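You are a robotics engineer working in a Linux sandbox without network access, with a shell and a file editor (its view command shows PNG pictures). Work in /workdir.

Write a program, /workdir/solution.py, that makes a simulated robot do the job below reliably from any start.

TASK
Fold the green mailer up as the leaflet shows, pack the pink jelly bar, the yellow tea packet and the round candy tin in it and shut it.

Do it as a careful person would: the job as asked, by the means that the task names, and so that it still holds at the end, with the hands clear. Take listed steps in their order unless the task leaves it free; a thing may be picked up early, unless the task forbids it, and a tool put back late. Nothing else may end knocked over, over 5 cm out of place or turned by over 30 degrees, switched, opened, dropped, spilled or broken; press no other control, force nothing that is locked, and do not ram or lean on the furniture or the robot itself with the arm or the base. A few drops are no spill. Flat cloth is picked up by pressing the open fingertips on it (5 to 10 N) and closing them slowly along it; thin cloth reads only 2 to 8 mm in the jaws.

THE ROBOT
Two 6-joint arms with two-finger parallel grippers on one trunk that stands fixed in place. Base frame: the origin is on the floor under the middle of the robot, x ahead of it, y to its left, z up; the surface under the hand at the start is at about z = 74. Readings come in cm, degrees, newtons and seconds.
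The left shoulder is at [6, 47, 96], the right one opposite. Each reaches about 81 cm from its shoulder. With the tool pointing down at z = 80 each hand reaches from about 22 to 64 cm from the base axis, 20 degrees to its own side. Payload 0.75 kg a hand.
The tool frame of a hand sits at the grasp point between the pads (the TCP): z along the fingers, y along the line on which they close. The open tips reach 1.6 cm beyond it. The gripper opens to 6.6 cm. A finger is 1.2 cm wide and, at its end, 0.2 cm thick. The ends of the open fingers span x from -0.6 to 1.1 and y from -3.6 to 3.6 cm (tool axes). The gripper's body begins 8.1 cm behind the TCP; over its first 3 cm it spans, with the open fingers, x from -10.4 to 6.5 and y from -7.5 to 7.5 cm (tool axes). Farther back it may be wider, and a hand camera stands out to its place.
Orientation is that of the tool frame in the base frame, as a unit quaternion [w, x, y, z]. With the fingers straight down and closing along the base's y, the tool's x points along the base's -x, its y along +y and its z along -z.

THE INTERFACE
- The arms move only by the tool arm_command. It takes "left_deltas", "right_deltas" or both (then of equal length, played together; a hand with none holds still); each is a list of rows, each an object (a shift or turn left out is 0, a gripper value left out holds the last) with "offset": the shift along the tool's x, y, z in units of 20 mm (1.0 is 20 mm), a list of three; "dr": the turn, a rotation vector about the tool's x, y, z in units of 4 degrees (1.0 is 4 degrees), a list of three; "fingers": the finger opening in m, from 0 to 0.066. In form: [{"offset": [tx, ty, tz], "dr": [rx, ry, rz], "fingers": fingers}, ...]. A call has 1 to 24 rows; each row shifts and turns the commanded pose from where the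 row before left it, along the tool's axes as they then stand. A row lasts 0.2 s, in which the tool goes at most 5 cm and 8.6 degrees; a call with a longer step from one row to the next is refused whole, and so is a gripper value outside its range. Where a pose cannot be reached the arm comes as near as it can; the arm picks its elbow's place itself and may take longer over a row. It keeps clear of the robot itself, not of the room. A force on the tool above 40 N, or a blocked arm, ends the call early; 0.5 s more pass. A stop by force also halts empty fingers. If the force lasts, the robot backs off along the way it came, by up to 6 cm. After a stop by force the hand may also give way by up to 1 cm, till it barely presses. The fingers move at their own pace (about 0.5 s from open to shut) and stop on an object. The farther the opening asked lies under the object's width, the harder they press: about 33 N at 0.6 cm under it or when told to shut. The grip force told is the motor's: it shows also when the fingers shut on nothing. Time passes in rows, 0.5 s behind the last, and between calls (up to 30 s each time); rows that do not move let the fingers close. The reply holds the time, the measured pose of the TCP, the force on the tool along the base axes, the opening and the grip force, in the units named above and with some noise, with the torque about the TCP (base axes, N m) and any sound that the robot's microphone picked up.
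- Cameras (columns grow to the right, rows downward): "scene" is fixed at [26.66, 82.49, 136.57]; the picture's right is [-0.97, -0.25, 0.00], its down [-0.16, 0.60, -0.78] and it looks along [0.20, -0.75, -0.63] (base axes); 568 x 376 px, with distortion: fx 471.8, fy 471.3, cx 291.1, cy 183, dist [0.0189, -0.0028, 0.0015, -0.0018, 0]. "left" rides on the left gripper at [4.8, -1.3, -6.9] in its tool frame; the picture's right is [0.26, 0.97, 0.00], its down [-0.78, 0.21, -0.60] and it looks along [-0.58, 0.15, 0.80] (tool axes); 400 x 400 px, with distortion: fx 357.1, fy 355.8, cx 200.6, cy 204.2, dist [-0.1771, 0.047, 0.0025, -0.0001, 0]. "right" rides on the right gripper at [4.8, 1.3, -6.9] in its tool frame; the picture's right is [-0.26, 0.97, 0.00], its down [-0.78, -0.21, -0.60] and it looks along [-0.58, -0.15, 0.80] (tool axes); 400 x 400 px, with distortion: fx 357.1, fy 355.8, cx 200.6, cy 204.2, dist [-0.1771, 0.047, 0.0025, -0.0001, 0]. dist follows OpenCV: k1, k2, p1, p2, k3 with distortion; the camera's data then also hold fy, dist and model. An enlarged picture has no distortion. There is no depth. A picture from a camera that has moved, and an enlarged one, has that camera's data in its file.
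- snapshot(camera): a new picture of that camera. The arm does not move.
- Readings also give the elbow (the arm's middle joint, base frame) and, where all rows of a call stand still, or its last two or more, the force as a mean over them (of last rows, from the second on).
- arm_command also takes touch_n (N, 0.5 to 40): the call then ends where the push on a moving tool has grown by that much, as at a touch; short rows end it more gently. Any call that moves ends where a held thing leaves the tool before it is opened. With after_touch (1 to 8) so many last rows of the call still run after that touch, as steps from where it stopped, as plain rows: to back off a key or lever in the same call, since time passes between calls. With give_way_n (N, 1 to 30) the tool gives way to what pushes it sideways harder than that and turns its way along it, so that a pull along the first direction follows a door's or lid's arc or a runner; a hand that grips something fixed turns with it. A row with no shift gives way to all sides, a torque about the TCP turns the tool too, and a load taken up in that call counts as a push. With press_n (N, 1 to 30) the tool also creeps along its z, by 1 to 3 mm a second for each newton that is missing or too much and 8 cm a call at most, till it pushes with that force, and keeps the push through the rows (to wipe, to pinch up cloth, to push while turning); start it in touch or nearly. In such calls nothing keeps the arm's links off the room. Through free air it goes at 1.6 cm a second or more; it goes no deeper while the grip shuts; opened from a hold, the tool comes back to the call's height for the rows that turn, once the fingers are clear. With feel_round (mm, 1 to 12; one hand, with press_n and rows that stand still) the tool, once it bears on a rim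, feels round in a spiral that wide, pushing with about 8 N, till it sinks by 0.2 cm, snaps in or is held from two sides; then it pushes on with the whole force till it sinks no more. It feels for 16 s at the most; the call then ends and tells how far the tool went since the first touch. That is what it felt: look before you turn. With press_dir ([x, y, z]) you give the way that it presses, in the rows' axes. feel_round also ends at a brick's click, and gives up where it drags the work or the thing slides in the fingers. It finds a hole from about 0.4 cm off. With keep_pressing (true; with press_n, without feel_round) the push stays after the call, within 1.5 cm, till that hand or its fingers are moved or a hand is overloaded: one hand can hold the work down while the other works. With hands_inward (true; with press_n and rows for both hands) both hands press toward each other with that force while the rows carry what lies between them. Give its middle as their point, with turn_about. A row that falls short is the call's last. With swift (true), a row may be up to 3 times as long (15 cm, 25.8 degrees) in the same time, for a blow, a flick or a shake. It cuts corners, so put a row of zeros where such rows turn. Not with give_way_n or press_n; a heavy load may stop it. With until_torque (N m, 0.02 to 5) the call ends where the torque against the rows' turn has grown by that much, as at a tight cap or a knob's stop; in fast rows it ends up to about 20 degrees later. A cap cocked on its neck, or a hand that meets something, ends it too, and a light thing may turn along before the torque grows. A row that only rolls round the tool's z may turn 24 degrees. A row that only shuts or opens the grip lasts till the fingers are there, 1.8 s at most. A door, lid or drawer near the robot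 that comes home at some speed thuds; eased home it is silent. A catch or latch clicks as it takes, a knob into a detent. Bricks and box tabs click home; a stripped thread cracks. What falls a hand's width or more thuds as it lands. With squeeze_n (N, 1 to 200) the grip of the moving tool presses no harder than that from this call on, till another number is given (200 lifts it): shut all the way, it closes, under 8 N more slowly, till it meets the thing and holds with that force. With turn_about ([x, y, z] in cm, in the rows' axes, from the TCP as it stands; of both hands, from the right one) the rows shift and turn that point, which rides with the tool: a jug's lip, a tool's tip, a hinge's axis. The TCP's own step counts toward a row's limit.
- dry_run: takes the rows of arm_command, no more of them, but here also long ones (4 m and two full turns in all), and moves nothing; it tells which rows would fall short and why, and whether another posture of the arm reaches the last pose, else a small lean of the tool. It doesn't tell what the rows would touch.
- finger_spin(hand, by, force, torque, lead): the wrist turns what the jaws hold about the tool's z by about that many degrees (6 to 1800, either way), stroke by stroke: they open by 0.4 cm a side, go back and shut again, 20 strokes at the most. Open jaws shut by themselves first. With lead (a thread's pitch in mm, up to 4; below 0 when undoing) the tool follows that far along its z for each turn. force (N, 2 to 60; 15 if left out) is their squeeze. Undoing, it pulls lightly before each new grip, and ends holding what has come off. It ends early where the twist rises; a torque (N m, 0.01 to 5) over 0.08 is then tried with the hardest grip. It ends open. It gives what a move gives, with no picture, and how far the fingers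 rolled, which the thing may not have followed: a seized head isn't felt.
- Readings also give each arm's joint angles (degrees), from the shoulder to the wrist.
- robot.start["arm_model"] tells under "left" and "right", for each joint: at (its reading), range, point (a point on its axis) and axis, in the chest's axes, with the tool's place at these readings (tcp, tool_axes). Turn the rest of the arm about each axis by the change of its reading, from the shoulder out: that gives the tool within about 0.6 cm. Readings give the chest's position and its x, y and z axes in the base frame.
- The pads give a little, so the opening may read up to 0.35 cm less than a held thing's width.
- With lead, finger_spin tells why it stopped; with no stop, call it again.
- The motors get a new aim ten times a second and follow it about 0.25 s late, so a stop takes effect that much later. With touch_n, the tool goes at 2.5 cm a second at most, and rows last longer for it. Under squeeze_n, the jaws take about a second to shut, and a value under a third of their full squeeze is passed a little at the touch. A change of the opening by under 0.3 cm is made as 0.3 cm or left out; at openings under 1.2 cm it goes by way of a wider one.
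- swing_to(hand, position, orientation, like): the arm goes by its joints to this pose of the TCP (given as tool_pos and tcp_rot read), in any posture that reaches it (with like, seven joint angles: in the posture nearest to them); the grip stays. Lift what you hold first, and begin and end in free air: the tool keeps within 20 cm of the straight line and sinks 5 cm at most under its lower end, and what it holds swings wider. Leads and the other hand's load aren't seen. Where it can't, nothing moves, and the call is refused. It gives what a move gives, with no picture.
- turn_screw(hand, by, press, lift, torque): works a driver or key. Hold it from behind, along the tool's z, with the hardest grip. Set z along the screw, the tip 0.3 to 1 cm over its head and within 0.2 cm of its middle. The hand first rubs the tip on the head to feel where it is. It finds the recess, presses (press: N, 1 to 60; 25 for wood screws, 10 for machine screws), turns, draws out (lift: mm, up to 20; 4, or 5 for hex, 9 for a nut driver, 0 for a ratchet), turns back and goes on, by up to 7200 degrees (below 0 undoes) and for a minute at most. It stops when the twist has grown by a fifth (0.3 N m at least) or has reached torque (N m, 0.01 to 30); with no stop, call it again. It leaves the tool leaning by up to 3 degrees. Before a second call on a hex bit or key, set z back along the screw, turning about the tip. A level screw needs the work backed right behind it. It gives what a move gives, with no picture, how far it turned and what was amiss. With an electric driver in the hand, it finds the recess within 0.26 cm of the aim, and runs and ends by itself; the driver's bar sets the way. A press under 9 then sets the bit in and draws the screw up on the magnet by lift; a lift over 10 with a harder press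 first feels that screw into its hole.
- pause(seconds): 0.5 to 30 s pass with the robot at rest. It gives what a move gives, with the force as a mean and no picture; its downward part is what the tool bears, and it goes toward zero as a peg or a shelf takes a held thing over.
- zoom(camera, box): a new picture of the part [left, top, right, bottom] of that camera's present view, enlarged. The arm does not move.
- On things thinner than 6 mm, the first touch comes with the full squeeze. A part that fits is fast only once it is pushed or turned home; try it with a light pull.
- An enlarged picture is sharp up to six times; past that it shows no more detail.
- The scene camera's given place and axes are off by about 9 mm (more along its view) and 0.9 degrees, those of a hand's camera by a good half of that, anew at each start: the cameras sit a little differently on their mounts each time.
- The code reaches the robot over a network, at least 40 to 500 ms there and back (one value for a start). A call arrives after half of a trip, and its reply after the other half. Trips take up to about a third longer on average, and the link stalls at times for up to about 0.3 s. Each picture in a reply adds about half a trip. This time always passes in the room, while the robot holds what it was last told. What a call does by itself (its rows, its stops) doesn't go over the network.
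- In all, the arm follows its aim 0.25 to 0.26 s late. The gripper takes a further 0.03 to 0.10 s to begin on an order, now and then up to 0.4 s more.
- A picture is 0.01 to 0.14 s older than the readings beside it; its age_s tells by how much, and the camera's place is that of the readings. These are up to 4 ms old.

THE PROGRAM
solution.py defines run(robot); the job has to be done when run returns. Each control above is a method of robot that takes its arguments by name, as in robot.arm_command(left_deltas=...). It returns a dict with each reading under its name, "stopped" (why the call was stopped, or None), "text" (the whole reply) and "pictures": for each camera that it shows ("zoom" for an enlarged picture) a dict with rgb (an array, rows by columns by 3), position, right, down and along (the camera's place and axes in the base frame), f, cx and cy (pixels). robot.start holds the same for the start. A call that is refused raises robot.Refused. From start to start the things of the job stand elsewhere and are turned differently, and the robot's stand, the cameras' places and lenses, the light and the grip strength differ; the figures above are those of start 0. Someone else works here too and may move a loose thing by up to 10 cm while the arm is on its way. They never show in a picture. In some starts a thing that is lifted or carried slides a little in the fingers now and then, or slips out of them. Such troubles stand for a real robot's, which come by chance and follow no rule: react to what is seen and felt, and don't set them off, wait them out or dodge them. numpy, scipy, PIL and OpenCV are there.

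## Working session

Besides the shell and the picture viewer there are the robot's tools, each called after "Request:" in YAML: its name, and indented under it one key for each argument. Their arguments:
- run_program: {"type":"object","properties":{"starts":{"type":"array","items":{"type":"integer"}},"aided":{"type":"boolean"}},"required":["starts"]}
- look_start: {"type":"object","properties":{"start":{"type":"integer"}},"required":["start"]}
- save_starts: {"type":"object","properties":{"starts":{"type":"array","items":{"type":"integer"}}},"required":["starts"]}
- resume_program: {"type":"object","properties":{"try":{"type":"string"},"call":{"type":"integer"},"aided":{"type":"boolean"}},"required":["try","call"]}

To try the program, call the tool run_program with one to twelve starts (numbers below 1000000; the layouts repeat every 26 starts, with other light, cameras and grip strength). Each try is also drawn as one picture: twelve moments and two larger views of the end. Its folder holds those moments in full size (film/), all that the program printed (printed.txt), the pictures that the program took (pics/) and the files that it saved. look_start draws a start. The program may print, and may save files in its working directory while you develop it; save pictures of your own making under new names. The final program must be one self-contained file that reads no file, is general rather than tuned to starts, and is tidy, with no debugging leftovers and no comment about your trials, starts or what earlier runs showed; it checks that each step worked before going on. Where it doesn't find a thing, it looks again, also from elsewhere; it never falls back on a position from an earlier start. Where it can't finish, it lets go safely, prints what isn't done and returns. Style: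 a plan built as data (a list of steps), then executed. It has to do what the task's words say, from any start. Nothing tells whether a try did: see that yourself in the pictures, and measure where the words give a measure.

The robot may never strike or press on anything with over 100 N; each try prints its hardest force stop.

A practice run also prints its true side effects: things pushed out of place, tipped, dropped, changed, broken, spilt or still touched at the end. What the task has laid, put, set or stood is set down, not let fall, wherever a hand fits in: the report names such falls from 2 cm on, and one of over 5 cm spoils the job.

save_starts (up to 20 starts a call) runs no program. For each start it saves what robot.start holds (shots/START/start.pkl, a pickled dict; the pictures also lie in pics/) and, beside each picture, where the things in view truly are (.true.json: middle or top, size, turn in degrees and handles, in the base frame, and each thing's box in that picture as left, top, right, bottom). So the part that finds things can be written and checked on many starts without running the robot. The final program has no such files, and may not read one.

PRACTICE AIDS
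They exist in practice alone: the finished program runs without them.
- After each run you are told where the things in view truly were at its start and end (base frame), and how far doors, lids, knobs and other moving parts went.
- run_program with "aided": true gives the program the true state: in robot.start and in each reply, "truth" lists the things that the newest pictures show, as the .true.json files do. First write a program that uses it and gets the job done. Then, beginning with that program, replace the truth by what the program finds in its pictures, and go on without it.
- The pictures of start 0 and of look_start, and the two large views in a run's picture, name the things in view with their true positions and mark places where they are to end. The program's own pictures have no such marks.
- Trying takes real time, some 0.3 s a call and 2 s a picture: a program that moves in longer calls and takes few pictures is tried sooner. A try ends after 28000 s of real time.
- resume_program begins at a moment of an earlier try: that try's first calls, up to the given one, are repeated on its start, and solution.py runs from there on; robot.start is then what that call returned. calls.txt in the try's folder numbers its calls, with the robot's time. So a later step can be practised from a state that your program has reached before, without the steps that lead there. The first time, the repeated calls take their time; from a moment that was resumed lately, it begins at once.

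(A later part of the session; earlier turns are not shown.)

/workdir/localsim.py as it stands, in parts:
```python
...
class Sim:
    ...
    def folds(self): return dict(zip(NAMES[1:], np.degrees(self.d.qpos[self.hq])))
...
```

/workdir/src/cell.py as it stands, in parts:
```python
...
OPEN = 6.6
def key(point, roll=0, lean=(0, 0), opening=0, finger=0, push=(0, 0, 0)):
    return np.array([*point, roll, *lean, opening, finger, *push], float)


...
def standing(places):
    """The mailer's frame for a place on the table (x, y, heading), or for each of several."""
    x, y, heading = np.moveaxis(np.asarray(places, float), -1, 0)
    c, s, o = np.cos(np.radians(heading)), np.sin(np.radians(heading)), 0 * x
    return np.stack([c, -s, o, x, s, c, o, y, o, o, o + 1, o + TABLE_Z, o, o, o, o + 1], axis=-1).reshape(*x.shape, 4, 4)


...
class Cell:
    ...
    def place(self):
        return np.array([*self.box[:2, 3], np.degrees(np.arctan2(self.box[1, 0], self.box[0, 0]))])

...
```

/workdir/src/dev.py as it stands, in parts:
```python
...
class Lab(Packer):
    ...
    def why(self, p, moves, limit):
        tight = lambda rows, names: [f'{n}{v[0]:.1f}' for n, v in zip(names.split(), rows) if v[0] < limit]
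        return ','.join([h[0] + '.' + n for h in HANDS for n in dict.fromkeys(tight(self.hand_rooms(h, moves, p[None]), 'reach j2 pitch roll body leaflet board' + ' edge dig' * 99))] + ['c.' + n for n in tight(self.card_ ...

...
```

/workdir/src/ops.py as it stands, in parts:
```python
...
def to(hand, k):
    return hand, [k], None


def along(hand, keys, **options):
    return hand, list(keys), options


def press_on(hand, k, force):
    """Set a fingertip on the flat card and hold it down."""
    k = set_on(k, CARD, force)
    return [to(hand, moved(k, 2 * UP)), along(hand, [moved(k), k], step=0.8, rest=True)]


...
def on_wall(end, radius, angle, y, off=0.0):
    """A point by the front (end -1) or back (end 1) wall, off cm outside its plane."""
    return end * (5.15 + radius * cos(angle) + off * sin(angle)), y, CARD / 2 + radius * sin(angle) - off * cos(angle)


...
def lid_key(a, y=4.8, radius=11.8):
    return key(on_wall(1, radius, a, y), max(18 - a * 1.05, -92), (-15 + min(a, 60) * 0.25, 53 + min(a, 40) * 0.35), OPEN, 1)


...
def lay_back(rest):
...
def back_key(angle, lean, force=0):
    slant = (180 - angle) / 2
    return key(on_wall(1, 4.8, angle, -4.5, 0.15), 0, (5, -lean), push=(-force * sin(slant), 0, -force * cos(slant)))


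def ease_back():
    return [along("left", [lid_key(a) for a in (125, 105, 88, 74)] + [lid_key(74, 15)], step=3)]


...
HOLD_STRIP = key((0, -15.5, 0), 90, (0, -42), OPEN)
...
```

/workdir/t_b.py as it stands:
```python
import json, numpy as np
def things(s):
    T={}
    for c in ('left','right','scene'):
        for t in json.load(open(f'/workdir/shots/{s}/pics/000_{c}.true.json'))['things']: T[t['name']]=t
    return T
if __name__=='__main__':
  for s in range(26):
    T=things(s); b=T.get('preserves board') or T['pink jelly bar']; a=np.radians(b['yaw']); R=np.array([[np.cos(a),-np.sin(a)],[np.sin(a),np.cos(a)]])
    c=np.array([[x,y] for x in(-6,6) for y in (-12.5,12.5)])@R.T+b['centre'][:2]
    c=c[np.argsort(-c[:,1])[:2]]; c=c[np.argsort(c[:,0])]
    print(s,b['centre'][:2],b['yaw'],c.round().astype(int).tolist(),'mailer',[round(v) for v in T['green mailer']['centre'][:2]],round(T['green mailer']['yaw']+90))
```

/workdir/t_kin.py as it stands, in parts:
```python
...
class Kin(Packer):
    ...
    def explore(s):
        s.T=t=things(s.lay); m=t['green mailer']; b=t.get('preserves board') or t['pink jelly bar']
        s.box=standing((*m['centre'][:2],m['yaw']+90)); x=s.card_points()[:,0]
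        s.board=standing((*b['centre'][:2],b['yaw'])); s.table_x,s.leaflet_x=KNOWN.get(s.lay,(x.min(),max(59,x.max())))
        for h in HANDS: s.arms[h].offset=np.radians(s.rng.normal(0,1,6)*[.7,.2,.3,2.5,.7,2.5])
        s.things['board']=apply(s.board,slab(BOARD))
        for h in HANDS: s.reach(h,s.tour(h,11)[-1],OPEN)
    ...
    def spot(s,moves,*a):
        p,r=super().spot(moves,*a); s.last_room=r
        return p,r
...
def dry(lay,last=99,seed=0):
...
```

```bash
cd /workdir && cat devlib.py && sed -n 150,257p src/dev.py && cat src/look.py
```

```text
import sys,pickle,json,glob
import numpy as np
np.set_printoptions(precision=2,suppress=True,linewidth=170)
src=''.join(open(f'/workdir/src/{n}.py').read() for n in ['arm','model','motion','cell','vision','fit','look','ops','task','dev'])
exec(src)
from PIL import Image, ImageDraw
def fine_box(truth):
    B=truth_box(truth); P=[];Q=[]
    ref={'back wall':(5.15,0),'front wall':(-5.15,0),'lid':(10.95,0)}
    for n,s in(('left',1),('right',-1)):
        ref.update({n+' outer wall':(0,s*8.33),n+' wall top':(0,s*14.13),n+' inner wall':(0,s*14.79),n+' back ear':(8.13,s*8),n+' front ear':(-8.13,s*8)})
    for t in truth:
        if t['name'][13:] in ref: P.append(ref[t['name'][13:]]);Q.append(t['pivot'][:2])
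    P=np.array(P);Q=np.array(Q);p=P-P.mean(0);q=Q-Q.mean(0)
    a=np.arctan2((p[:,0]*q[:,1]-p[:,1]*q[:,0]).sum(),(p*q).sum())
    return frame(rz(a),[*(Q.mean(0)-rz(a)[:2,:2]@P.mean(0)),74])
def overlay(view,frames,match=None,s=1):
    im=cv2.resize(view.rgb,None,fx=s,fy=s,interpolation=cv2.INTER_CUBIC).copy()
    if match is None: match=match_edges(view,frames,3)
    T=np.array([frames[n] for n in NAMES])[EDGE_PANEL]
    above = np.einsum("ni,ni->n", T[:, :3, 2], view.pose[:3,3] - T[:, :3, 3]) > CARD / 2
    px=view.project(np.einsum('nij,nj->ni',T,np.c_[EDGE_POINT,np.where(above,CARD,0),np.ones(len(T))])[:,:3])
    for k in match[4]:
        cv2.circle(im,tuple(np.round((px[k]+.5)*s-.5).astype(int)),1,(255,0,0) if k in match[0] else (0,0,255),-1)
    return im
def sheet(ims,cols,path='/workdir/v/a.png'):
    h=max(i.shape[0] for i in ims);w=max(i.shape[1] for i in ims)
    W=np.zeros((h*((len(ims)+cols-1)//cols),w*cols,3),np.uint8)
    for k,i in enumerate(ims): W[h*(k//cols):h*(k//cols)+i.shape[0],w*(k%cols):w*(k%cols)+i.shape[1]]=i
    Image.fromarray(W).save(path)
def loadpic(p):
    c=json.load(open(p[:-4]+'.json')); c['rgb']=np.array(Image.open(p).convert('RGB')); return c
    def estimate(self, views, expected):
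        prior = self.box, dict(self.folds)
        t = self.truth() if self.aided else []
        if not LOCAL:
            with open('looks.pkl', 'ab') as f:
                pickle.dump(dict(n=self.robot.n, number=self.number, raws={v.hand: v.raw for v in views}, box=prior[0], folds=prior[1], parts=list(expected), expected=expected, fixed=dict(self.fixed), truth=t, shift=self.shift,
                                 staying=set(self.staying), holder=self.holder, by_side=self.by_side, keys=dict(self.keys)), f)
        true = {TRUTHNAME[k]: v for k, v in angles(t).items()}
        if self.MODE == 'truth':
            self.box = self.shift @ fine_box(t); self.folds.update(expected | true)
            d = inverse(prior[0]) @ self.box
            detail(self.robot.n, 'LOOK', 'moved', d[:2, 3], round(np.degrees(np.arctan2(d[1, 0], d[0, 0])), 1), brief(t))
            return 0
        misfit = super().estimate(views, expected)
        miss = ''
        if any(x['name'] == 'green mailer' for x in t):
            d = inverse(self.shift @ fine_box(t)) @ self.box
            miss = f"miss {d[:2, 3]} {np.degrees(np.arctan2(d[1, 0], d[0, 0])):.1f} true " + short({k: v or 3 for k, v in true.items() if abs(self.folds[k] - v) > 3})
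        detail(self.robot.n, 'LOOK', ''.join(v.hand[0] for v in views), f'm{misfit:.0f}', self.place().round(1), short({k: v for k, v in self.folds.items() if k not in self.fixed}), miss)
        return misfit

    def note(self, view, name, near, span):
        t = [t for t in self.robot.last.get('truth', []) if t['name'] == ITEMNAME[name]]
        if LOCAL:
            self.items[name] = frame(rz(np.radians(t[0]['yaw'])), (*t[0]['centre'][:2], t[0]['centre'][2] - 0.9)); self.things[name] = apply(self.items[name], slab(ITEMS[name]))
            return True
        found = super().note(view, name, near, span)
        with open('items.pkl', 'ab') as f: pickle.dump((self.robot.n, name, near, span, view.raw, t), f)
        P = self.items.get(name)
        detail(self.robot.n, 'ITEM', name, found and (P[:3, 3], round(np.degrees(np.arctan2(P[1, 0], P[0, 0])))), [(x['centre'], x['yaw']) for x in t])
        return found

    def seen_inside(self, name, level):
        if LOCAL: return True
        seen = super().seen_inside(name, level)
        t = [t for t in self.robot.last.get('truth', []) if t['name'] == ITEMNAME[name]]
        with open('inside.pkl', 'ab') as f: pickle.dump((self.robot.n, name, level, self.box, self.robot.shots['right'], t), f)
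        B = inverse(self.box) @ self.shift
        (detail if seen else say)(self.robot.n, 'INSIDE', name, seen, [(apply(B, x['centre']), round(x['yaw'] - self.place()[2]), x.get('tilt')) for x in t])
        return seen

    def log(self, h, tag=''):
        r = self.robot.last
        w = self.arms[h].width / 2; T = inverse(self.box) @ self.arms[h].true; f = self.keys[h][FINGER] if h in self.keys else 0
        detail(self.robot.n, r['time'], tag, h[0], apply(T, TIP + [0, f * w, 0]), f'lag{np.linalg.norm(T[:3, 3] - key_pose(self.keys[h])[:3, 3]):.1f}', f'w{2*w:.2f}/{r[h + "_gripper_force"]:.0f}', np.round(self.box[:3, :3].T @ self.arms[h].force).astype(int), brief(r.get('truth', [])), r.get('touch', ''), 'CLICK' if 'click' in r['text'] else '')
        if LOCAL: self.robot.r.snap(f'{self.robot.n} {tag}')

    def follow(self, hand, keys, *a, **kw):
        try: super().follow(hand, keys, *a, **kw)
        except Stopped as e: self.log(hand, 'STOP ' + str(e)); detail(self.robot.last['text'][-400:]); raise
        self.log(hand, 'go')

    def travel(self, hand, k):
        super().travel(hand, k); self.log(hand, 'to')

    def reach(self, hand, pose, opening):
        try: super().reach(hand, pose, opening)
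        except Trouble as e: detail(self.robot.n, 'REACH', hand, pose[:3, 3], repr(e)); raise
        if self.robot.last.get('touch'): detail('TOUCH on the way', hand, self.robot.last['touch'])

    def park(self, hand):
        super().park(hand); detail(self.robot.n, 'park', hand)

    def slide(self, place):
        detail('slide', self.place(), '->', place); super().slide(place)

    def drag(self, place, *a):
        detail('drag', self.place(), '->', place); super().drag(place, *a); self.log(a[0][0], 'dragged')

    def why(self, p, moves, limit):
        tight = lambda rows, names: [f'{n}{v[0]:.1f}' for n, v in zip(names.split(), rows) if v[0] < limit]
        return ','.join([h[0] + '.' + n for h in HANDS for n in dict.fromkeys(tight(self.hand_rooms(h, moves, p[None]), 'reach j2 pitch roll body leaflet board' + ' edge dig' * 99))] + ['c.' + n for n in tight(self.card_room(p[None]), 'body leaflet board edge')])

    def spot(self, moves, *a):
        p, room = super().spot(moves, *a)
        if room < 1: detail('spot', p, f'{room:.1f}', self.why(p, moves, 1))
        return p, room

    def let_all_go(self):
        e = sys.exc_info()[1]
        say('  !', self.robot.n, repr(e)[:150], [f.name for f in traceback.extract_tb(e.__traceback__)[1:4]]); detail('TROUBLE', repr(e))
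        super().let_all_go()


def short(folds):
    return ' '.join(''.join(w[0] for w in k.split()) + 'l' * (k == 'flap') + f'={v:.0f}' for k, v in folds.items() if abs(v) >= 3)


def develop(robot, resume=None, first=0, last=99, mode='vision', prepare=None):
    Lab.MODE = 'truth' if LOCAL else mode
    c = Lab(robot, resume); amiss = None
    if prepare: prepare(c)
    try:
        for c.number in range(c.number if resume else first, min(last + 1, len(PLAN))):
            words, *step = PLAN[c.number]; step[0] = getattr(Lab, step[0].__name__)
            c.save(); detail('==', c.number, words); n = c.robot.n
            amiss = carry_out(c, *step)
            say(c.number, f'[{n}]', words[:28], 'FAILED' if amiss else f'x{c.attempt + 1}', f"t={c.robot.last['time']:.0f} cpu={time.process_time() - c.t0:.0f}", c.place().round().astype(int), short({k: c.folds[k] for k in step[2]}))
            if amiss: break
        else:
            c.number += 1; c.save()
        if last >= len(PLAN) - 1 or amiss:
            for h in HANDS:
                with suppress(Trouble): c.park(h)
        if not LOCAL: say('end', brief(c.truth()) if c.aided else short(c.folds))
    except Exception:
        say(traceback.format_exc()[-900:])
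    return c


# Ways to look at a point, the best first: bearing, elevation and distance.
FROM_SIDE = {"left": [(-70, 48, 41), (-55, 52, 40), (-85, 56, 38), (-40, 60, 38), (-60, 70, 38), (-60, 42, 47)],
             "right": [(80, 48, 41), (65, 50, 42), (75, 42, 47), (95, 55, 38), (50, 58, 38), (60, 70, 38)]}
FROM_ELSEWHERE = {hand: ways[2:] + ways[:2] for hand, ways in FROM_SIDE.items()}
FROM_AFAR = {hand: [(bearing, 55, 52) for bearing, _, _ in ways] + ways for hand, ways in FROM_SIDE.items()}
FROM_ABOVE = [(bearing, elevation, distance) for elevation, distance in ((80, 42), (80, 35), (70, 38), (62, 40))
              for bearing in (30, 60, 0, 90)]


class Lookout(Cell):
    """A cell that finds things with the hands' cameras."""

    DIVIDE = 8.0

    def __init__(self, robot):
        super().__init__(robot)
        self.errors = {hand: np.zeros(12) for hand in HANDS}
        self.fingers = {}
        self.casts = {}
        self.fixed = {}
        self.packed = []

    def shot(self, hand):
        """A picture by the hand's camera, placed as well as the arm is known."""
        view = View(self.robot.snapshot(camera=hand)["pictures"][hand])
        view.hand, view.joints, view.mount = hand, self.arms[hand].q, inverse(self.arms[hand].pose) @ view.stated
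        return self.placed(view)

    def placed(self, view):
        view.pose = camera_pose(self.arms[view.hand], view, self.errors[view.hand])
        if view.hand in self.fingers:
            view.hidden, view.cast = view.hidden | (self.fingers[view.hand] < 4), self.casts[view.hand]
        return view

    def tour(self, hand, count):
        """Poses on the hand's own side that see the flat blank, with joints as different as can be."""
        arm = self.arms[hand]
        poses = np.array([aimed(hand, apply(self.box, (*target, 0)), *way) for target, *way in product(
            ((-2, 4 * side_of(hand)), (10, 0)), range(0, 360, 20), (45, 60, 80), (28, 40), (-100, -50, 0, 50, 100))])
        q, spare = arm.kin.solve_all(poses)
        x, y, z = (poses[:, :3, :3] @ hand_shape(hand, OPEN)[1].T + poses[:, :3, 3:]).transpose(1, 0, 2)
        rooms = [spare - 2, (z - 85).min(axis=1), (self.leaflet_x - 4 + 0.3 * (z - TABLE_Z) - x).min(axis=1),
                 (side_of(hand) * (y - self.DIVIDE) - 4).min(axis=1), x.min(axis=1) - 8, np.degrees(q[:, 4]) - 20,
                 (np.radians([65, 120, 115, 150]) - np.abs(q[:, [1, 3, 4, 5]])).min(axis=1)]
        fit = np.flatnonzero(np.min(rooms, axis=0) > 0)
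        spread = q[fit] * [2, 2, 2, 1, 1.5, 0.7]
        chosen = [np.argmin(np.linalg.norm(spread - spread.mean(axis=0), axis=1))]
        while len(chosen) < count:
            chosen.append(np.argmax(np.linalg.norm(spread[:, None] - spread[chosen], axis=2).min(axis=1)))
        return poses[sorted(fit[chosen], key=lambda k: q[k, 5] + q[k, 3])]

    def calibrate(self):
        """Look at the flat blank from many poses to learn how each arm and its camera truly stand."""
        views = []
        for poses in zip(*(self.tour(hand, 11) for hand in HANDS)):
            for hand, pose in zip(HANDS, poses):
                with suppress(Trouble):
                    self.reach(hand, pose, OPEN)
                    views.append(self.shot(hand))
        self.learn(views)
        return views

    def learn(self, views):
        for hand in HANDS:
            own = [view for view in views if view.hand == hand]
            if len(own) < 6:
                raise Trouble(f"the {hand} camera has too few views")
            self.fingers[hand] = find_fingers(own)
            self.casts[hand] = np.median([view.find_cast() for view in own], axis=0)
            self.errors[hand][6:] = find_mount(own[0], self.fingers[hand])
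        sights = [(view, *sight) for view in views if (sight := sight_on_blank(self.placed(view), self.place()))]
        if len(sights) < 0.6 * len(views):
            raise Trouble("the flat mailer is not seen well")
        errors, place, misfit = fit_arms(self.arms, sights, self.fingers, self.errors, self.place())
        if np.percentile(misfit, 85) > 4:
            raise Trouble("the pictures of the flat mailer disagree")
        self.errors, self.box = errors, standing(place)
        for hand in HANDS:
            self.arms[hand].offset = errors[hand][:6]
        for view in views:
            self.placed(view)

    def turn_to(self, hand, target, ways):
        """Bring a hand's camera to look at a point in the first of these ways that is free."""
        arm = self.arms[hand]
        for way in ways:
            pose = aimed(hand, target, *way)
            if arm.opening == OPEN and np.all(np.array(gap(arm.true, pose)) < (4, 3)):
                break
            if arm.allows(arm.kin.solve(pose), OPEN):
                with suppress(Trouble):
                    self.make_way(hand, [pose])
                    self.reach(hand, pose, OPEN)
                    break
        else:
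            raise Trouble(f"the {hand} hand finds no place to look from")
        self.idle.add(hand)

    def sight(self, view):
        """The view's evidence, without what the other arm or the packed things may hide."""
        arm = self.arms[other(view.hand)]
        hulls = [apply(arm.true, hull) for hull in hand_hulls(arm.hand, arm.width)]
        forearm = self.arm_points(arm.hand)[-72:]
        hulls += [forearm[k:k + 18] for k in range(0, 60, 12)] + [np.vstack([forearm[:6], hulls[3]])]
        if self.packed:
            hulls.append(apply(self.box, cuboid((-4, 4.6), (-5.5, 5.5), (1, 3))))
        return Sight(view, view.covered(hulls, 3), self.leaflet_x)

    def estimate(self, views, expected):
        """Take the mailer's place and folds from these views; gives the misfit (cm2)."""
        before, after = (np.r_[self.place(), 0, 0, list(folds.values())] for folds in (self.folds, self.folds | expected))
        likely = np.linspace(after, before, 1 + min(2, int(np.abs(after - before).max() / 12)))
        state, misfit = fit_mailer(list(map(self.sight, views)), likely, expected, self.fixed)
        if misfit < 160:
            self.box = standing(state[:3])
        if misfit < 25 and np.linalg.norm(state[:2] - before[:2]) < 3:
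            self.folds = dict(zip(FOLDS, state[5:])) | self.fixed
        return misfit

    def views_of_mailer(self, ways):
        seeing = []
        for hand in sorted(set(HANDS) - self.staying, key=lambda hand: (hand in self.idle, hand)):
            with suppress(Trouble):
                self.turn_to(hand, self.card_points().mean(axis=0), ways[hand])
                seeing.append(hand)
        return [self.shot(hand) for hand in seeing]

    def look(self, expected=None):
        """See with the free hands where the mailer stands and how it is folded, given some folds that are expected
        to have changed. Where it has moved far or isn't seen well, look again, then from elsewhere."""
        before, misfit = self.box, np.inf
        for ways in (FROM_SIDE, FROM_ELSEWHERE, FROM_AFAR):
            last, views = self.box, self.views_of_mailer(ways)
            if views:
                misfit = self.estimate(views, expected or {})
                if misfit < 12 and gap(last, self.box)[0] < 3:
                    break
        for hand in self.staying:
            self.keys[hand] = carried(self.keys[hand], inverse(self.box) @ before)
        if misfit >= 25:
            raise Trouble("the mailer is not seen well")
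        if self.staying - set(self.load) and gap(before, self.box)[0] > 3:
            raise Trouble("the mailer has moved from under the hand")
```

```bash
cd /workdir && cat > t_s4.py <<'E'
import os
os.environ['OMP_NUM_THREADS']='1'
from t_kin import *
import devlib as D
def variant(lim,leanY,endlean=None,endroll=None):
    def lk(a,y=4.8,radius=11.8):
        return key(on_wall(1, radius, a, y), max(18 - a * 1.05, lim) if endroll is None or a<125 else np.interp(a,(120,149),(lim,endroll)), (-15 + min(a, 60) * 0.25, (53 + min(a, 40) * 0.35)+ (0 if endlean is None else np.interp(a,(105,149),(0,endlean-67)))), OPEN, 1)
    return lk
for lay in map(int,sys.argv[1:]):
    c=Kin(lay,np.random.default_rng(lay)); c.explore(); c.folds.update(front=70,back=40)
    out=[]
    for args in [(-92,67),(-80,67),(-70,67),(-92,67,55),(-80,67,55),(-70,67,55),(-80,67,45)]:
        D.lid_key=variant(*args)
        moves=press_on("right", HOLD_STRIP, 16)+D.lay_back(40)+[to("right", back_key(112, 40)), along("right", [back_key(160, 40)])]+D.ease_back()
        c.box=standing((36,12,0))
        p,r=c.spot(moves,enough=9)
        print(lay,args,p,round(r,1),c.why(p,moves,r+0.5),flush=True)
E
OMP_NUM_THREADS=1 python t_s4.py 12 23 > /tmp/a.txt & OMP_NUM_THREADS=1 python t_s4.py 13 9 > /tmp/b.txt; wait; cat /tmp/a.txt /tmp/b.txt; diff <(grep -A12 "def lay_back" old/src_062/ops.py) <(grep -A12 "def lay_back" src/ops.py)
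```

```text
7c7
<             along("left", [lid_key(132), lid_key(141)], step=2)]
---
>             along("left", [lid_key(132), lid_key(141, radius=10.8), lid_key(149, radius=10)], step=2)]Traceback (most recent call last):
  File "/workdir/t_s4.py", line 16, in <module>
    p,r=c.spot(moves,enough=9)
        ~~~~~~^^^^^^^^^^^^^^^^
TypeError: Kin.spot() got an unexpected keyword argument 'enough'
Traceback (most recent call last):
  File "/workdir/t_s4.py", line 16, in <module>
    p,r=c.spot(moves,enough=9)
        ~~~~~~^^^^^^^^^^^^^^^^
TypeError: Kin.spot() got an unexpected keyword argument 'enough'
```

```bash
cd /workdir && sed -i 's/p,r=c.spot(moves,enough=9)/p,r=c.spot(moves,None,range(-50,61,10),9)/' t_s4.py
OMP_NUM_THREADS=1 python t_s4.py 12 23 > /tmp/a.txt & OMP_NUM_THREADS=1 python t_s4.py 13 9 > /tmp/b.txt; wait; cat /tmp/a.txt /tmp/b.txt
```

```text
12 (-92, 67) [ 33.  15. -14.] -1.5 l.roll-1.3,l.leaflet-1.1,c.board-1.5
12 (-80, 67) [ 30.   25.5 -10. ] -0.4 l.roll-0.2,r.reach0.0,r.j2-0.3,r.pitch-0.1,r.body-0.3
12 (-70, 67) [ 30.   25.5 -10. ] -0.4 r.reach0.0,r.j2-0.3,r.pitch-0.1,r.body-0.3
12 (-92, 67, 55) [ 32.  21. -14.] -0.7 r.pitch-0.7
12 (-80, 67, 55) [ 30.   25.5 -10. ] -0.4 l.body0.1,r.reach0.0,r.j2-0.3,r.pitch-0.1,r.body-0.3
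12 (-70, 67, 55) [ 30.   25.5 -10. ] -0.4 r.reach0.0,r.j2-0.3,r.pitch-0.1,r.body-0.3
12 (-80, 67, 45) [ 30.   25.5 -10. ] -0.4 r.reach0.0,r.j2-0.3,r.pitch-0.1,r.body-0.3
23 (-92, 67) [ 33.   10.5 -14. ] -1.5 l.roll-1.2,l.leaflet-1.1,c.board-1.5
23 (-80, 67) [ 32.  18. -10.] 0.0 
23 (-70, 67) [ 32.  18. -10.] 0.0 
23 (-92, 67, 55) [ 33.  18. -10.] -0.1 l.roll-0.1,l.leaflet0.3
23 (-80, 67, 55) [ 32.  18. -10.] 0.0 
23 (-70, 67, 55) [ 32.  18. -10.] 0.0 
23 (-80, 67, 45) [ 32.  18. -10.] 0.0 
13 (-92, 67) [ 34.   19.5 -10. ] -0.9 l.roll-0.9,l.leaflet-0.8
13 (-80, 67) [ 31.  24. -10.] 0.0 r.pitch0.1
13 (-70, 67) [ 31.  24. -10.] 0.0 r.pitch0.1
13 (-92, 67, 55) [ 31.  24. -10.] 0.0 l.roll0.3,r.pitch0.1
13 (-80, 67, 55) [ 31.  24. -10.] 0.0 l.body0.4,r.pitch0.1
13 (-70, 67, 55) [ 31.  24. -10.] 0.0 r.pitch0.1
13 (-80, 67, 45) [ 31.  24. -10.] 0.0 r.pitch0.1
9 (-92, 67) [35.  10.5 -6. ] -0.7 l.roll-0.7,l.leaflet-0.3
9 (-80, 67) [35.  16.5  0. ] 1.7 l.roll1.7,r.reach1.9,r.board2.0
9 (-70, 67) [35.  16.5  0. ] 1.9 l.leaflet2.2,r.reach1.9,r.board2.0
9 (-92, 67, 55) [36. 15.  0.] 1.2 l.roll1.5,l.leaflet1.2,r.board1.5
9 (-80, 67, 55) [35.  16.5  0. ] 1.9 l.leaflet2.2,r.reach1.9,r.board2.0
9 (-70, 67, 55) [35.  16.5  0. ] 1.9 l.leaflet2.2,r.reach1.9,r.board2.0
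9 (-80, 67, 45) [35.  16.5  0. ] 1.9 l.leaflet2.2,r.reach1.9,r.board2.0
```

```bash
cd /workdir && cat d.sh && ./d.sh 062_start0 4 1 30 170; ./d.sh 062_start3 4 1 12 170; cat src/model.py | sed -n 1,159p
```

```text
#!/bin/bash
# d.sh RUN step [first last lines] [width]
sed -n "/^== $2 /,/^== $(($2+1)) /p" /workdir/runs/$1/detail.txt | grep -v -E '^(left|right)_|^chest|^ *$|^time|^stop|^picture|^==' | sed 's/\[\([0-9]*\)\.[0-9], \([0-9-]*\)\.[0-9], 74..\] \(-*[0-9]*\)\.0 /@\1,\2,\3 /; s/stopped in row \([0-9]*\).*no\(t\|\) [^w]*\(\[[^]]*\] \(w\|\[\)\)/row \1 \3/; s/^\([0-9]*\) [0-9.]* /\1 /' | /workdir/c.sh ${5:-150} | sed -n "${3:-1},${4:-200}p"
160 to l [-7.52 7.79 6.93] w3.81/0 [5 -2 0] @41,16,-93 bw=41 fw=70 llw=11 
161 go l [-6.07 4.56 2.63] w0.17/32 [-6 3 2] @41,16,-93 bw=40 fw=70 llw=11 
163 LOOK r m0 [41.1 16.4 -2.9] f=69 b=40 lw=13 rbe=3 ro=3 ri=-4 miss [0.15 0.14] 0.1 true 
drag [41.11 16.38 -2.89] -> [37. 15. -14.]
164 dragged l [-6.14 4.5 2.72] w0.17/33 [-3 -1 3] @37,15,-103 bw=40 fw=69 llw=11 
165 go l [-7.76 7.7 6.67] w3.42/0 [9 -4 -9] @37,15,-103 bw=39 fw=70 llw=11 
171 LOOK lr m0 [37.2 15.1 -13.6] f=70 b=39 lw=11 rbe=3 ri=-4 miss [0.12 -0.02] -0.4 true ri=3
172 to r [0.08 -15.76 2.77] [-2 -4 2] @37,15,-103 bw=39 fw=70 
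173 go r [0.04 -15.75 0.68] [-2 1 17] @37,15,-103 bw=39 fw=70 
174 to l [16.64 14.97 5.53] [-17 -3 3] @37,15,-103 bw=39 fw=70 llw=11 
175 go l [14.31 3.77 8.77] [18 -2 -7] @37,15,-103 t2 bw=48 llw=11 riw=1 
176 go l [-0.55 4.72 10.56] [5 -1 6] @37,15,-103 bw=119 fw=70 llw=11 l=5 riw=1 
177 go l [-3.62 4.82 7.91] [7 -1 5] @37,15,-103 bw=137 fw=70 llw=11 l=10 
178 go r [-0.11 -15.49 2.73] [4 10 -10] @37,15,-103 bw=138 fw=69 llw=11 l=10 rbe=-3 
181 LOOK r m0 [37.1 15.1 -13.3] f=72 b=142 l=4 lw=9 rbe=-5 ri=-4 miss [0.13 0.01] 0.4 true l=10 lbe=-4 b=138
182 to r [3.01 -4.54 4.15] [3 5 0] @37,15,-103 bw=138 fw=69 llw=11 l=10 rbe=-5 
183 go r [1.73 -4.39 3.43] [9 21 -5] @36,15,-105 bw=139 fw=69 llw=11 l=8 rbe=-6 
184 go r [1.3 -4.63 3.07] [12 18 8] @36,15,-106 bw=141 fw=69 llw=11 l=2 rbe=-9 
185 go r [1.16 -4.69 2.96] [0 -7 11] @36,15,-106 bw=143 fw=69 llw=11 l=2 rbe=-13 
186 go r [1.06 -4.7 2.86] [5 2 14] @36,15,-106 bw=145 fw=69 llw=10 l=2 rbe=-17 
187 go r [0.99 -4.7 2.79] [6 4 15] @36,15,-106 bw=146 fw=69 llw=10 l=2 rbe=-20 
188 go r [0.9 -4.7 2.65] [9 12 17] @36,15,-106 bw=148 fw=69 llw=10 l=1 rbe=-25 
189 go r [0.87 -4.7 2.59] [-2 -9 18] @36,15,-106 bw=149 fw=69 llw=10 rbe=-29 
190 go r [0.78 -4.7 2.48] [7 10 20] @36,15,-106 bw=150 fw=69 llw=10 l=-2 rbe=-32 
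191 go r [0.73 -4.71 2.35] [7 8 22] @36,15,-106 bw=152 fw=69 llw=10 l=-4 rbe=-39 
192 go r [0.63 -4.74 2.21] [4 4 22] @36,15,-106 bw=154 fw=69 llw=10 l=-7 rbe=-46 
193 go r [0.5 -4.8 1.99] [4 6 25] @36,15,-106 bw=157 fw=69 llw=10 l=-11 rbe=-57 tf=-1 
194 go r [2.95 -4.68 4.01] [-9 -17 2] @36,15,-106 bw=142 fw=69 llw=10 l=1 rbe=-29 tf=-1 
195 to r [0.19 -15.48 2.96] w6.58/0 [0 -2 3] @35,15,-106 bw=141 fw=69 llw=10 l=2 rbe=-29 tf=-1 
196 go r [-0.04 -15.76 0.61] w6.58/0 [-3 1 12] @35,15,-106 bw=141 fw=69 llw=10 l=2 rbe=-29 tf=-1 


# The mailer's frame: origin on the table under the middle of its floor, x toward the lid, y to the left.
CARD = 0.3


def mirrored(half):
    return half + [(x, -y) for x, y in reversed(half)]


def mailer_panels():
    """name -> (parent, a point of the crease, the direction away from it, outline) in the flat blank."""
    notch = [(-10.87 + np.cos(a), np.sin(a)) for a in np.linspace(np.pi / 2, 0.2, 5)]
    corner = [(23.6 + 2.2 * np.cos(a), 4.5 + 2.2 * np.sin(a)) for a in np.linspace(0, np.pi / 2, 6)]
    ear = [(5.4, 8.0), (10.6, 8.0), (10.45, 10.2), (9.0, 12.55), (5.8, 12.55), (5.4, 12.1)]
    wing = [(11.15, 7.2), (20.0, 7.2), (18.3, 11.85), (15.2, 11.85), (13.6, 10.85), (12.3, 9.7), (11.5, 8.5)]
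    panels = {
        "floor": (None, (0, 0), (0, 0), mirrored([(5.15, 8.33), (-5.15, 8.33)])),
        "front": ("floor", (-5.15, 0), (-1, 0), mirrored([(-5.15, 8.0), (-10.87, 8.0)] + notch)),
        "back": ("floor", (5.15, 0), (1, 0), mirrored([(10.95, 8.0), (5.15, 8.0)])),
        "lid": ("back", (10.95, 0), (1, 0), mirrored([(20.8, 7.2), (10.95, 7.2)])),
        "flap": ("lid", (20.8, 0), (1, 0), mirrored(corner + [(20.8, 6.7)])),
    }
    for side, s in (("left", 1), ("right", -1)):
        for name, parent, crease, outline in (
                ("front ear", "front", 8.0, [(-x, y) for x, y in ear]),
                ("back ear", "back", 8.0, ear),
                ("wing", "lid", 7.2, wing),
                ("outer", "floor", 8.33, [(-5.2, 8.33), (5.2, 8.33), (5.2, 14.13), (-5.2, 14.13)]),
                ("top", side + " outer", 14.13, [(-4.8, 14.13), (4.8, 14.13), (4.8, 14.79), (-4.8, 14.79)]),
                ("inner", side + " top", 14.79, [(-4.8, 14.79), (4.8, 14.79), (4.5, 20.44), (-4.5, 20.44)])):
            panels[f"{side} {name}"] = (parent, (0, s * crease), (0, s), [(x, s * y) for x, y in outline])
    return panels


PANELS = mailer_panels()
NAMES = list(PANELS)
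SLOTS = [[(x, s * y) for x, y in ((-1.1, 7.44), (1.1, 7.44), (1.1, 7.92), (-1.1, 7.92))] for s in (1, -1)]
GRID, GRID_ORIGIN = 40, np.array([-12.0, -22.0])


def panel_chart():
    """The flat blank as a raster of panel numbers (-1: no card)."""
    chart = np.full((44 * GRID, 40 * GRID), -1, np.int16)
    shapes = [(PANELS[name][3], k) for k, name in enumerate(NAMES)] + [(slot, -1) for slot in SLOTS]
    for outline, number in shapes:
        cv2.fillPoly(chart, [np.round((np.array(outline) - GRID_ORIGIN) * GRID).astype(np.int32)], number)
    return chart


CHART = panel_chart()


def panel_at(xy):
    x, y = (np.clip((xy[..., k] - GRID_ORIGIN[k]) * GRID + 0.5, 0, CHART.shape[1 - k] - 1).astype(int) for k in (0, 1))
    return CHART[y, x]


def edge_samples(spacing=0.35):
    """Points on the panels' outlines: panel number, place, outward direction, and whether the card is cut there."""
    found = []
    for outline, number in [(PANELS[name][3], k) for k, name in enumerate(NAMES)] + [(slot, 0) for slot in SLOTS]:
        corners = np.array(outline)
        for a, b in zip(corners, np.roll(corners, -1, axis=0)):
            count = int(round(np.linalg.norm(b - a) / spacing))
            for k in range(count):
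                point, normal = a + (b - a) * (k + 0.5) / count, unit([b[1] - a[1], a[0] - b[0]])
                for outward in (normal, -normal):
                    beyond = panel_at(point + 0.07 * outward)
                    if panel_at(point - 0.07 * outward) == number != beyond:
                        found.append([number, *point, *outward, beyond < 0, k % 2])
    found = np.array(found)
    return found[:, 0].astype(int), found[:, 1:3], found[:, 3:5], found[:, 5] > 0, found[:, 6] > 0


EDGE_PANEL, EDGE_POINT, EDGE_OUT, EDGE_CUT, EDGE_ODD = edge_samples()
CORNERS = np.array([[*corner, CARD / 2, 1] for name in NAMES for corner in PANELS[name][3]])
CORNER_PANEL = np.array([k for k, name in enumerate(NAMES) for _ in PANELS[name][3]])


def panel_frames(folds, base=np.eye(4)):
    """For each panel, the transform from the flat blank to its place with these folds (degrees)."""
    frames = {"floor": base}
    for name, (parent, crease, away, _) in PANELS.items():
        if parent:
            R = rot(np.array([away[1], -away[0], 0.0]) * np.radians(folds.get(name, 0.0)))
            pivot = np.array([*crease, CARD / 2])
            frames[name] = frames[parent] @ frame(R, pivot - R @ pivot)
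    return frames


def cast(frames, origin, rays):
    """For each ray: how far (in ray lengths) it goes before it meets card, and whether that is a green face."""
    T = np.array([frames[name] for name in NAMES])
    eye, way = np.einsum("pij,pi->pj", T[:, :3, :3], origin - T[:, :3, 3]), rays @ T[:, :3, :3]
    levels = np.where(eye[:, 2] > CARD / 2, *np.linspace((CARD, 0), (0, CARD), 4).T[..., None])
    t = (levels - eye[:, 2])[..., None] / np.where(np.abs(way[..., 2]) < 1e-6, 1e-6, way[..., 2])
    hit = (t > 0) & (panel_at(eye[:, None, :2] + t[..., None] * way[..., :2]) == np.arange(len(T))[:, None])
    depth = np.where(hit, t, np.inf).min(axis=1)
    return depth.min(axis=0), np.isfinite(depth[0]) & (depth.argmin(axis=0) == 0)


def cuboid(x, y, z):
    return np.array([[a, b, c] for a in x for b in y for c in z], float)


ITEMS = {"jelly bar": (8.0, 3.4, 1.8), "tea packet": (6.6, 4.4, 1.8), "candy tin": (5.0, 5.0, 1.8)}
BOARD = (12.0, 25.0, 0.9)


def block(size):
    return cuboid(*np.outer(size[:2], (-0.5, 0.5)), (0, size[2]))


def slab(size):
    """Points on the top of a block."""
    return cuboid(*(np.linspace(-side / 2, side / 2, int(side / 0.7) + 2) for side in size[:2]), size[2:])


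TIP = np.array([0.25, 0.0, 1.7])


def hand_hulls(hand, opening):
    """The gripper as convex parts (corner points in the tool's frame)."""
    half = opening / 2
    sections = [(TIP[2], (-0.35, 0.85), (0.0, 0.2)), (-3.6, (-2.3, 2.0), (0.4, 2.45)), (-5.3, (-2.9, 2.6), (0.55, 2.55)),
                (-7.0, (-1.9, 1.9), (0.6, 2.55))]
    finger = np.vstack([cuboid(x, (half + y[0], half + y[1]), [z]) for z, x, y in sections])
    side = -1.4 if hand == "left" else 1.4
    return [finger, finger * [1, -1, 1], cuboid((-2, 2), (-7.5, 7.5), (-6.9, -9.5)),
            cuboid((-3.6, 3.3), (-3, 3), (-8.3, -20)), cuboid((2, 6.5), (side - 1.2, side + 1.2), (-6.5, -8.8)),
            np.vstack([cuboid([x], (-2.2, 2.2), [z]) for x, z in ((-10.2, -8.1), (-11.7, -10.6), (-7.5, -13), (-3.6, -12.5), (-6.3, -10))])]


def hull_planes(points):
    return np.unique(ConvexHull(points).equations.round(4), axis=0)


def wire(points, spacing=1.0):
    """Points along the edges of a convex body."""
    edges = {tuple(sorted(pair)) for face in ConvexHull(points).simplices for pair in combinations(face, 2)}
    return np.vstack([np.linspace(points[a], points[b], int(np.linalg.norm(points[a] - points[b]) / spacing) + 2)
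                      for a, b in edges])


@lru_cache(None)
def hand_shape(hand, opening):
    """The gripper's parts as planes, its corners, and points on its edges."""
    hulls = hand_hulls(hand, opening)
    return [hull_planes(hull) for hull in hulls], np.vstack(hulls), np.vstack([wire(hull, 1.5) for hull in hulls])


def card_points(spacing=0.8):
    grid = np.stack(np.meshgrid(np.arange(-11, 26, spacing), np.arange(-21, 21, spacing)), axis=-1).reshape(-1, 2)
    flat = np.vstack([grid, (EDGE_POINT - 0.1 * EDGE_OUT)[EDGE_CUT][::2]])
    return {name: np.insert(flat[panel_at(flat) == k], 2, CARD / 2, axis=1) for k, name in enumerate(NAMES)}


CARD_POINTS = card_points()
```

```bash
cd /workdir && sed -i 's/max(18 - a \* 1.05, -92)/max(18 - a * 1.05, -80)/' src/ops.py && export OMP_NUM_THREADS=1 && (python t_kin.py 0 2 9 12 17 13 > /tmp/a.txt & python t_kin.py 22 23 25 24 5 10 > /tmp/b.txt; wait; cat /tmp/a.txt /tmp/b.txt)
```

```text
0 sim914 cpu24 gap1.3@11 s2 d11 t11 !10:left keep-out@[hold, make_room]
2 sim878 cpu21 gap1.3@11 s2 d11 t10 10:-0.6(l.pitch-0.6,l.body-0.3,c.board-0.8)
9 sim933 cpu22 gap1.4@11 s2 d13 t12 10:-0.2(l.body-0.2,c.board-0.9)
12 sim1018 cpu29 gap1.5@11 s2s2 d15 t15 9:-0.2(l.body-0.2)
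17 sim909 cpu24 gap1.4@11 s2 d13 t10 14:-0.2(r.reach-0.2)
13 sim600 cpu15 gap1.3@8 s2 d8 t9 !10:right limit [  41.   70.   32.   42.   86. -@[hold, bring] !10:right keep-out@[hold, bring] !10:right does not reach@[play, play] FAILED
22 sim971 cpu26 gap1.6@8 s2s2s2 d13 t11 !1:right does not reach@[slide, lift] 1:-5.3(r.reach-0.8,r.j2-5.3)
23 sim890 cpu22 gap1.1@11 s2 d12 t10 10:-0.6(r.reach-0.6,c.body-0.3,c.board-0.1)
25 sim773 cpu18 gap1.2@13 s2 d10 t10 !14:right hand finds no free way@[carry_in, pick] FAILED
24 sim939 cpu25 gap1.5@11 s2 d15 t11 
5 sim890 cpu24 gap1.3@11 s2 d12 t10 
10 sim889 cpu22 gap1.2@8 s2 d11 t10 
```

```bash
cd /workdir && cat > t_k2.py <<'E'
"""python t_k2.py LAY STEP : trace one step of the kinematic run"""
import os
os.environ['OMP_NUM_THREADS']='1'
from t_kin import *
lay,step_no=int(sys.argv[1]),int(sys.argv[2])
class T(Kin):
    def spot(s,moves,*a):
        p,r=super().spot(moves,*a)
        if s.number>=step_no: print('  spot',sys._getframe(1).f_code.co_name,sys._getframe(2).f_code.co_name,s.place().round(),'->',p,round(r,1),s.why(p,moves,min(r+.5,1)))
        return p,r
    def take(s,h,k,*a):
        if s.number>=step_no: print('  take',h,k[:6].round(1))
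        super().take(h,k,*a)
    def drag(s,place,*a):
        if s.number>=step_no: print('  drag',s.place().round(),place,a)
        super().drag(place,*a)
    def let_all_go(s):
        if s.number>=step_no: print('TROUBLE',sys.exc_info()[1],[f.name for f in traceback.extract_tb(sys.exc_info()[2])][1:])
        super().let_all_go()
import t_kin
t_kin.Kin=T
c=t_kin.dry(lay%26,int(sys.argv[3]) if len(sys.argv)>3 else step_no,lay)
print('board',c.board[:2,3],np.degrees(np.arctan2(c.board[1,0],c.board[0,0])).round(),c.table_x,c.leaflet_x)
E
python t_k2.py 13 9 10 > /tmp/a.txt & python t_k2.py 0 9 10 > /tmp/b.txt; wait; cat /tmp/a.txt /tmp/b.txt
```

```text
  spot best_place hold [ 33.  10. -14.] -> [ 33.   10.5 -30. ] 2.2 
  spot hold work [ 33.  10. -14.] -> [ 33.   10.5 -30. ] 2.2 
  spot best_place bring [ 33.  10. -14.] -> [ 33.   10.5 -30. ] 2.2 
  drag [ 33.  10. -14.] [ 33.   10.5 -30. ] (['left'],)
  spot hold start_side [ 33.  10. -30.] -> [36.  6. 54.] -0.7 c.body-0.7,c.board-0.3
  spot make_room hold [ 33.  10. -30.] -> [ 39.   10.5 -40. ] 2.6 
  spot best_place bring [ 33.  10. -30.] -> [ 39.   10.5 -40. ] 2.6 
  drag [ 33.  10. -30.] [ 39.   10.5 -40. ] (['left'],)
  take right [ -5.2  -2.    4.   90.    0.  -44. ]
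  spot best_place bring [ 39.  10. -39.] -> [41.   7.5 50. ] -2.7 r.reach-2.7
  drag [ 39.  10. -39.] [41.   7.5 50. ] (['right'],)
TROUBLE right limit [  41.   70.   32.   42.   86. -103.] ['start_side', 'hold', 'bring', 'drag', 'drag', 'drag', 'play']
  spot hold start_side [ 39.  10. -39.] -> [36.  6. 54.] -0.7 r.reach-0.5,c.body-0.7,c.board-0.3
  spot make_room hold [ 39.  10. -39.] -> [ 38.84  10.43 -39.26] 2.4 
  take right [ -5.2  -2.    4.   90.    0.  -44. ]
  spot best_place bring [ 39.  10. -40.] -> [ 32.   -7.5 -34. ] -2.9 r.reach-2.7,c.board-2.9
  drag [ 39.  10. -40.] [ 32.   -7.5 -34. ] (['right'],)
TROUBLE right keep-out ['start_side', 'hold', 'bring', 'drag', 'drag', 'drag', 'play']
  spot hold start_side [ 39.  10. -40.] -> [35.   4.5 50. ] -1.1 c.body-1.1,c.board-1.1
  spot make_room hold [ 39.  10. -40.] -> [ 39.02  10.38 -40.14] 2.6 
  take right [ -5.2  -2.    4.   90.    0.  -44. ]
  spot best_place bring [ 39.  10. -41.] -> [42.  6. 50.] -3.1 r.reach-2.7
  drag [ 39.  10. -41.] [42.  6. 50.] (['right'],)
TROUBLE right does not reach ['start_side', 'play', 'play', 'follow', 'play']
13 sim600 cpu16 gap1.3@8 s2 d8 t9 !10:right limit [  41.   70.   32.   42.   86. -@[hold, bring] !10:right keep-out@[hold, bring] !10:right does not reach@[play, play] FAILED
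board [ 36.9 -11.6] -63.0 17.43697245128057 59
  spot best_place hold [33. 12.  0.] -> [ 33.  15. -10.] 2.4 
  spot hold work [33. 12.  0.] -> [ 33.  15. -10.] 2.4 
  spot best_place bring [33. 12.  0.] -> [ 33.  15. -10.] 2.4 
  drag [33. 12.  0.] [ 33.  15. -10.] (['left'],)
  spot hold start_side [ 33.  15. -10.] -> [38.  3. 54.] 1.3 
  spot make_room hold [ 33.  15. -10.] -> [38.  3. 54.] 1.3 
  spot best_place bring [ 33.  15. -10.] -> [32.  -1.5 14. ] -1.1 l.body-1.0,r.reach-0.9,c.board-1.1
  drag [ 33.  15. -10.] [32.  -1.5 14. ] (['left'],)
TROUBLE left keep-out ['start_side', 'hold', 'make_room', 'bring', 'drag', 'drag', 'drag', 'play']
  spot hold start_side [ 33.  15. -10.] -> [38.  3. 54.] 1.0 
  spot make_room hold [ 33.  15. -10.] -> [38.  3. 54.] 1.0 
  spot make_room hold [ 33.  15. -10.] -> [38.  3. 54.] 1.0 
  take left [ -5.2   2.    4.  -90.    0.   24. ]
  spot best_place bring [ 33.  15. -10.] -> [38.  3. 54.] 1.0 
  drag [ 33.  15. -10.] [38.  3. 54.] (['left'],)
  take right [ -5.2  -2.    4.   90.    0.  -44. ]
  spot best_place bring [38.  3. 54.] -> [38.11  3.04 54.25] 1.1 
0 sim562 cpu15 gap1.5@8 s2 d6 t7 !10:left keep-out@[hold, make_room]
board [ 44.7 -14.3] -87.0 26.25 71.0
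```

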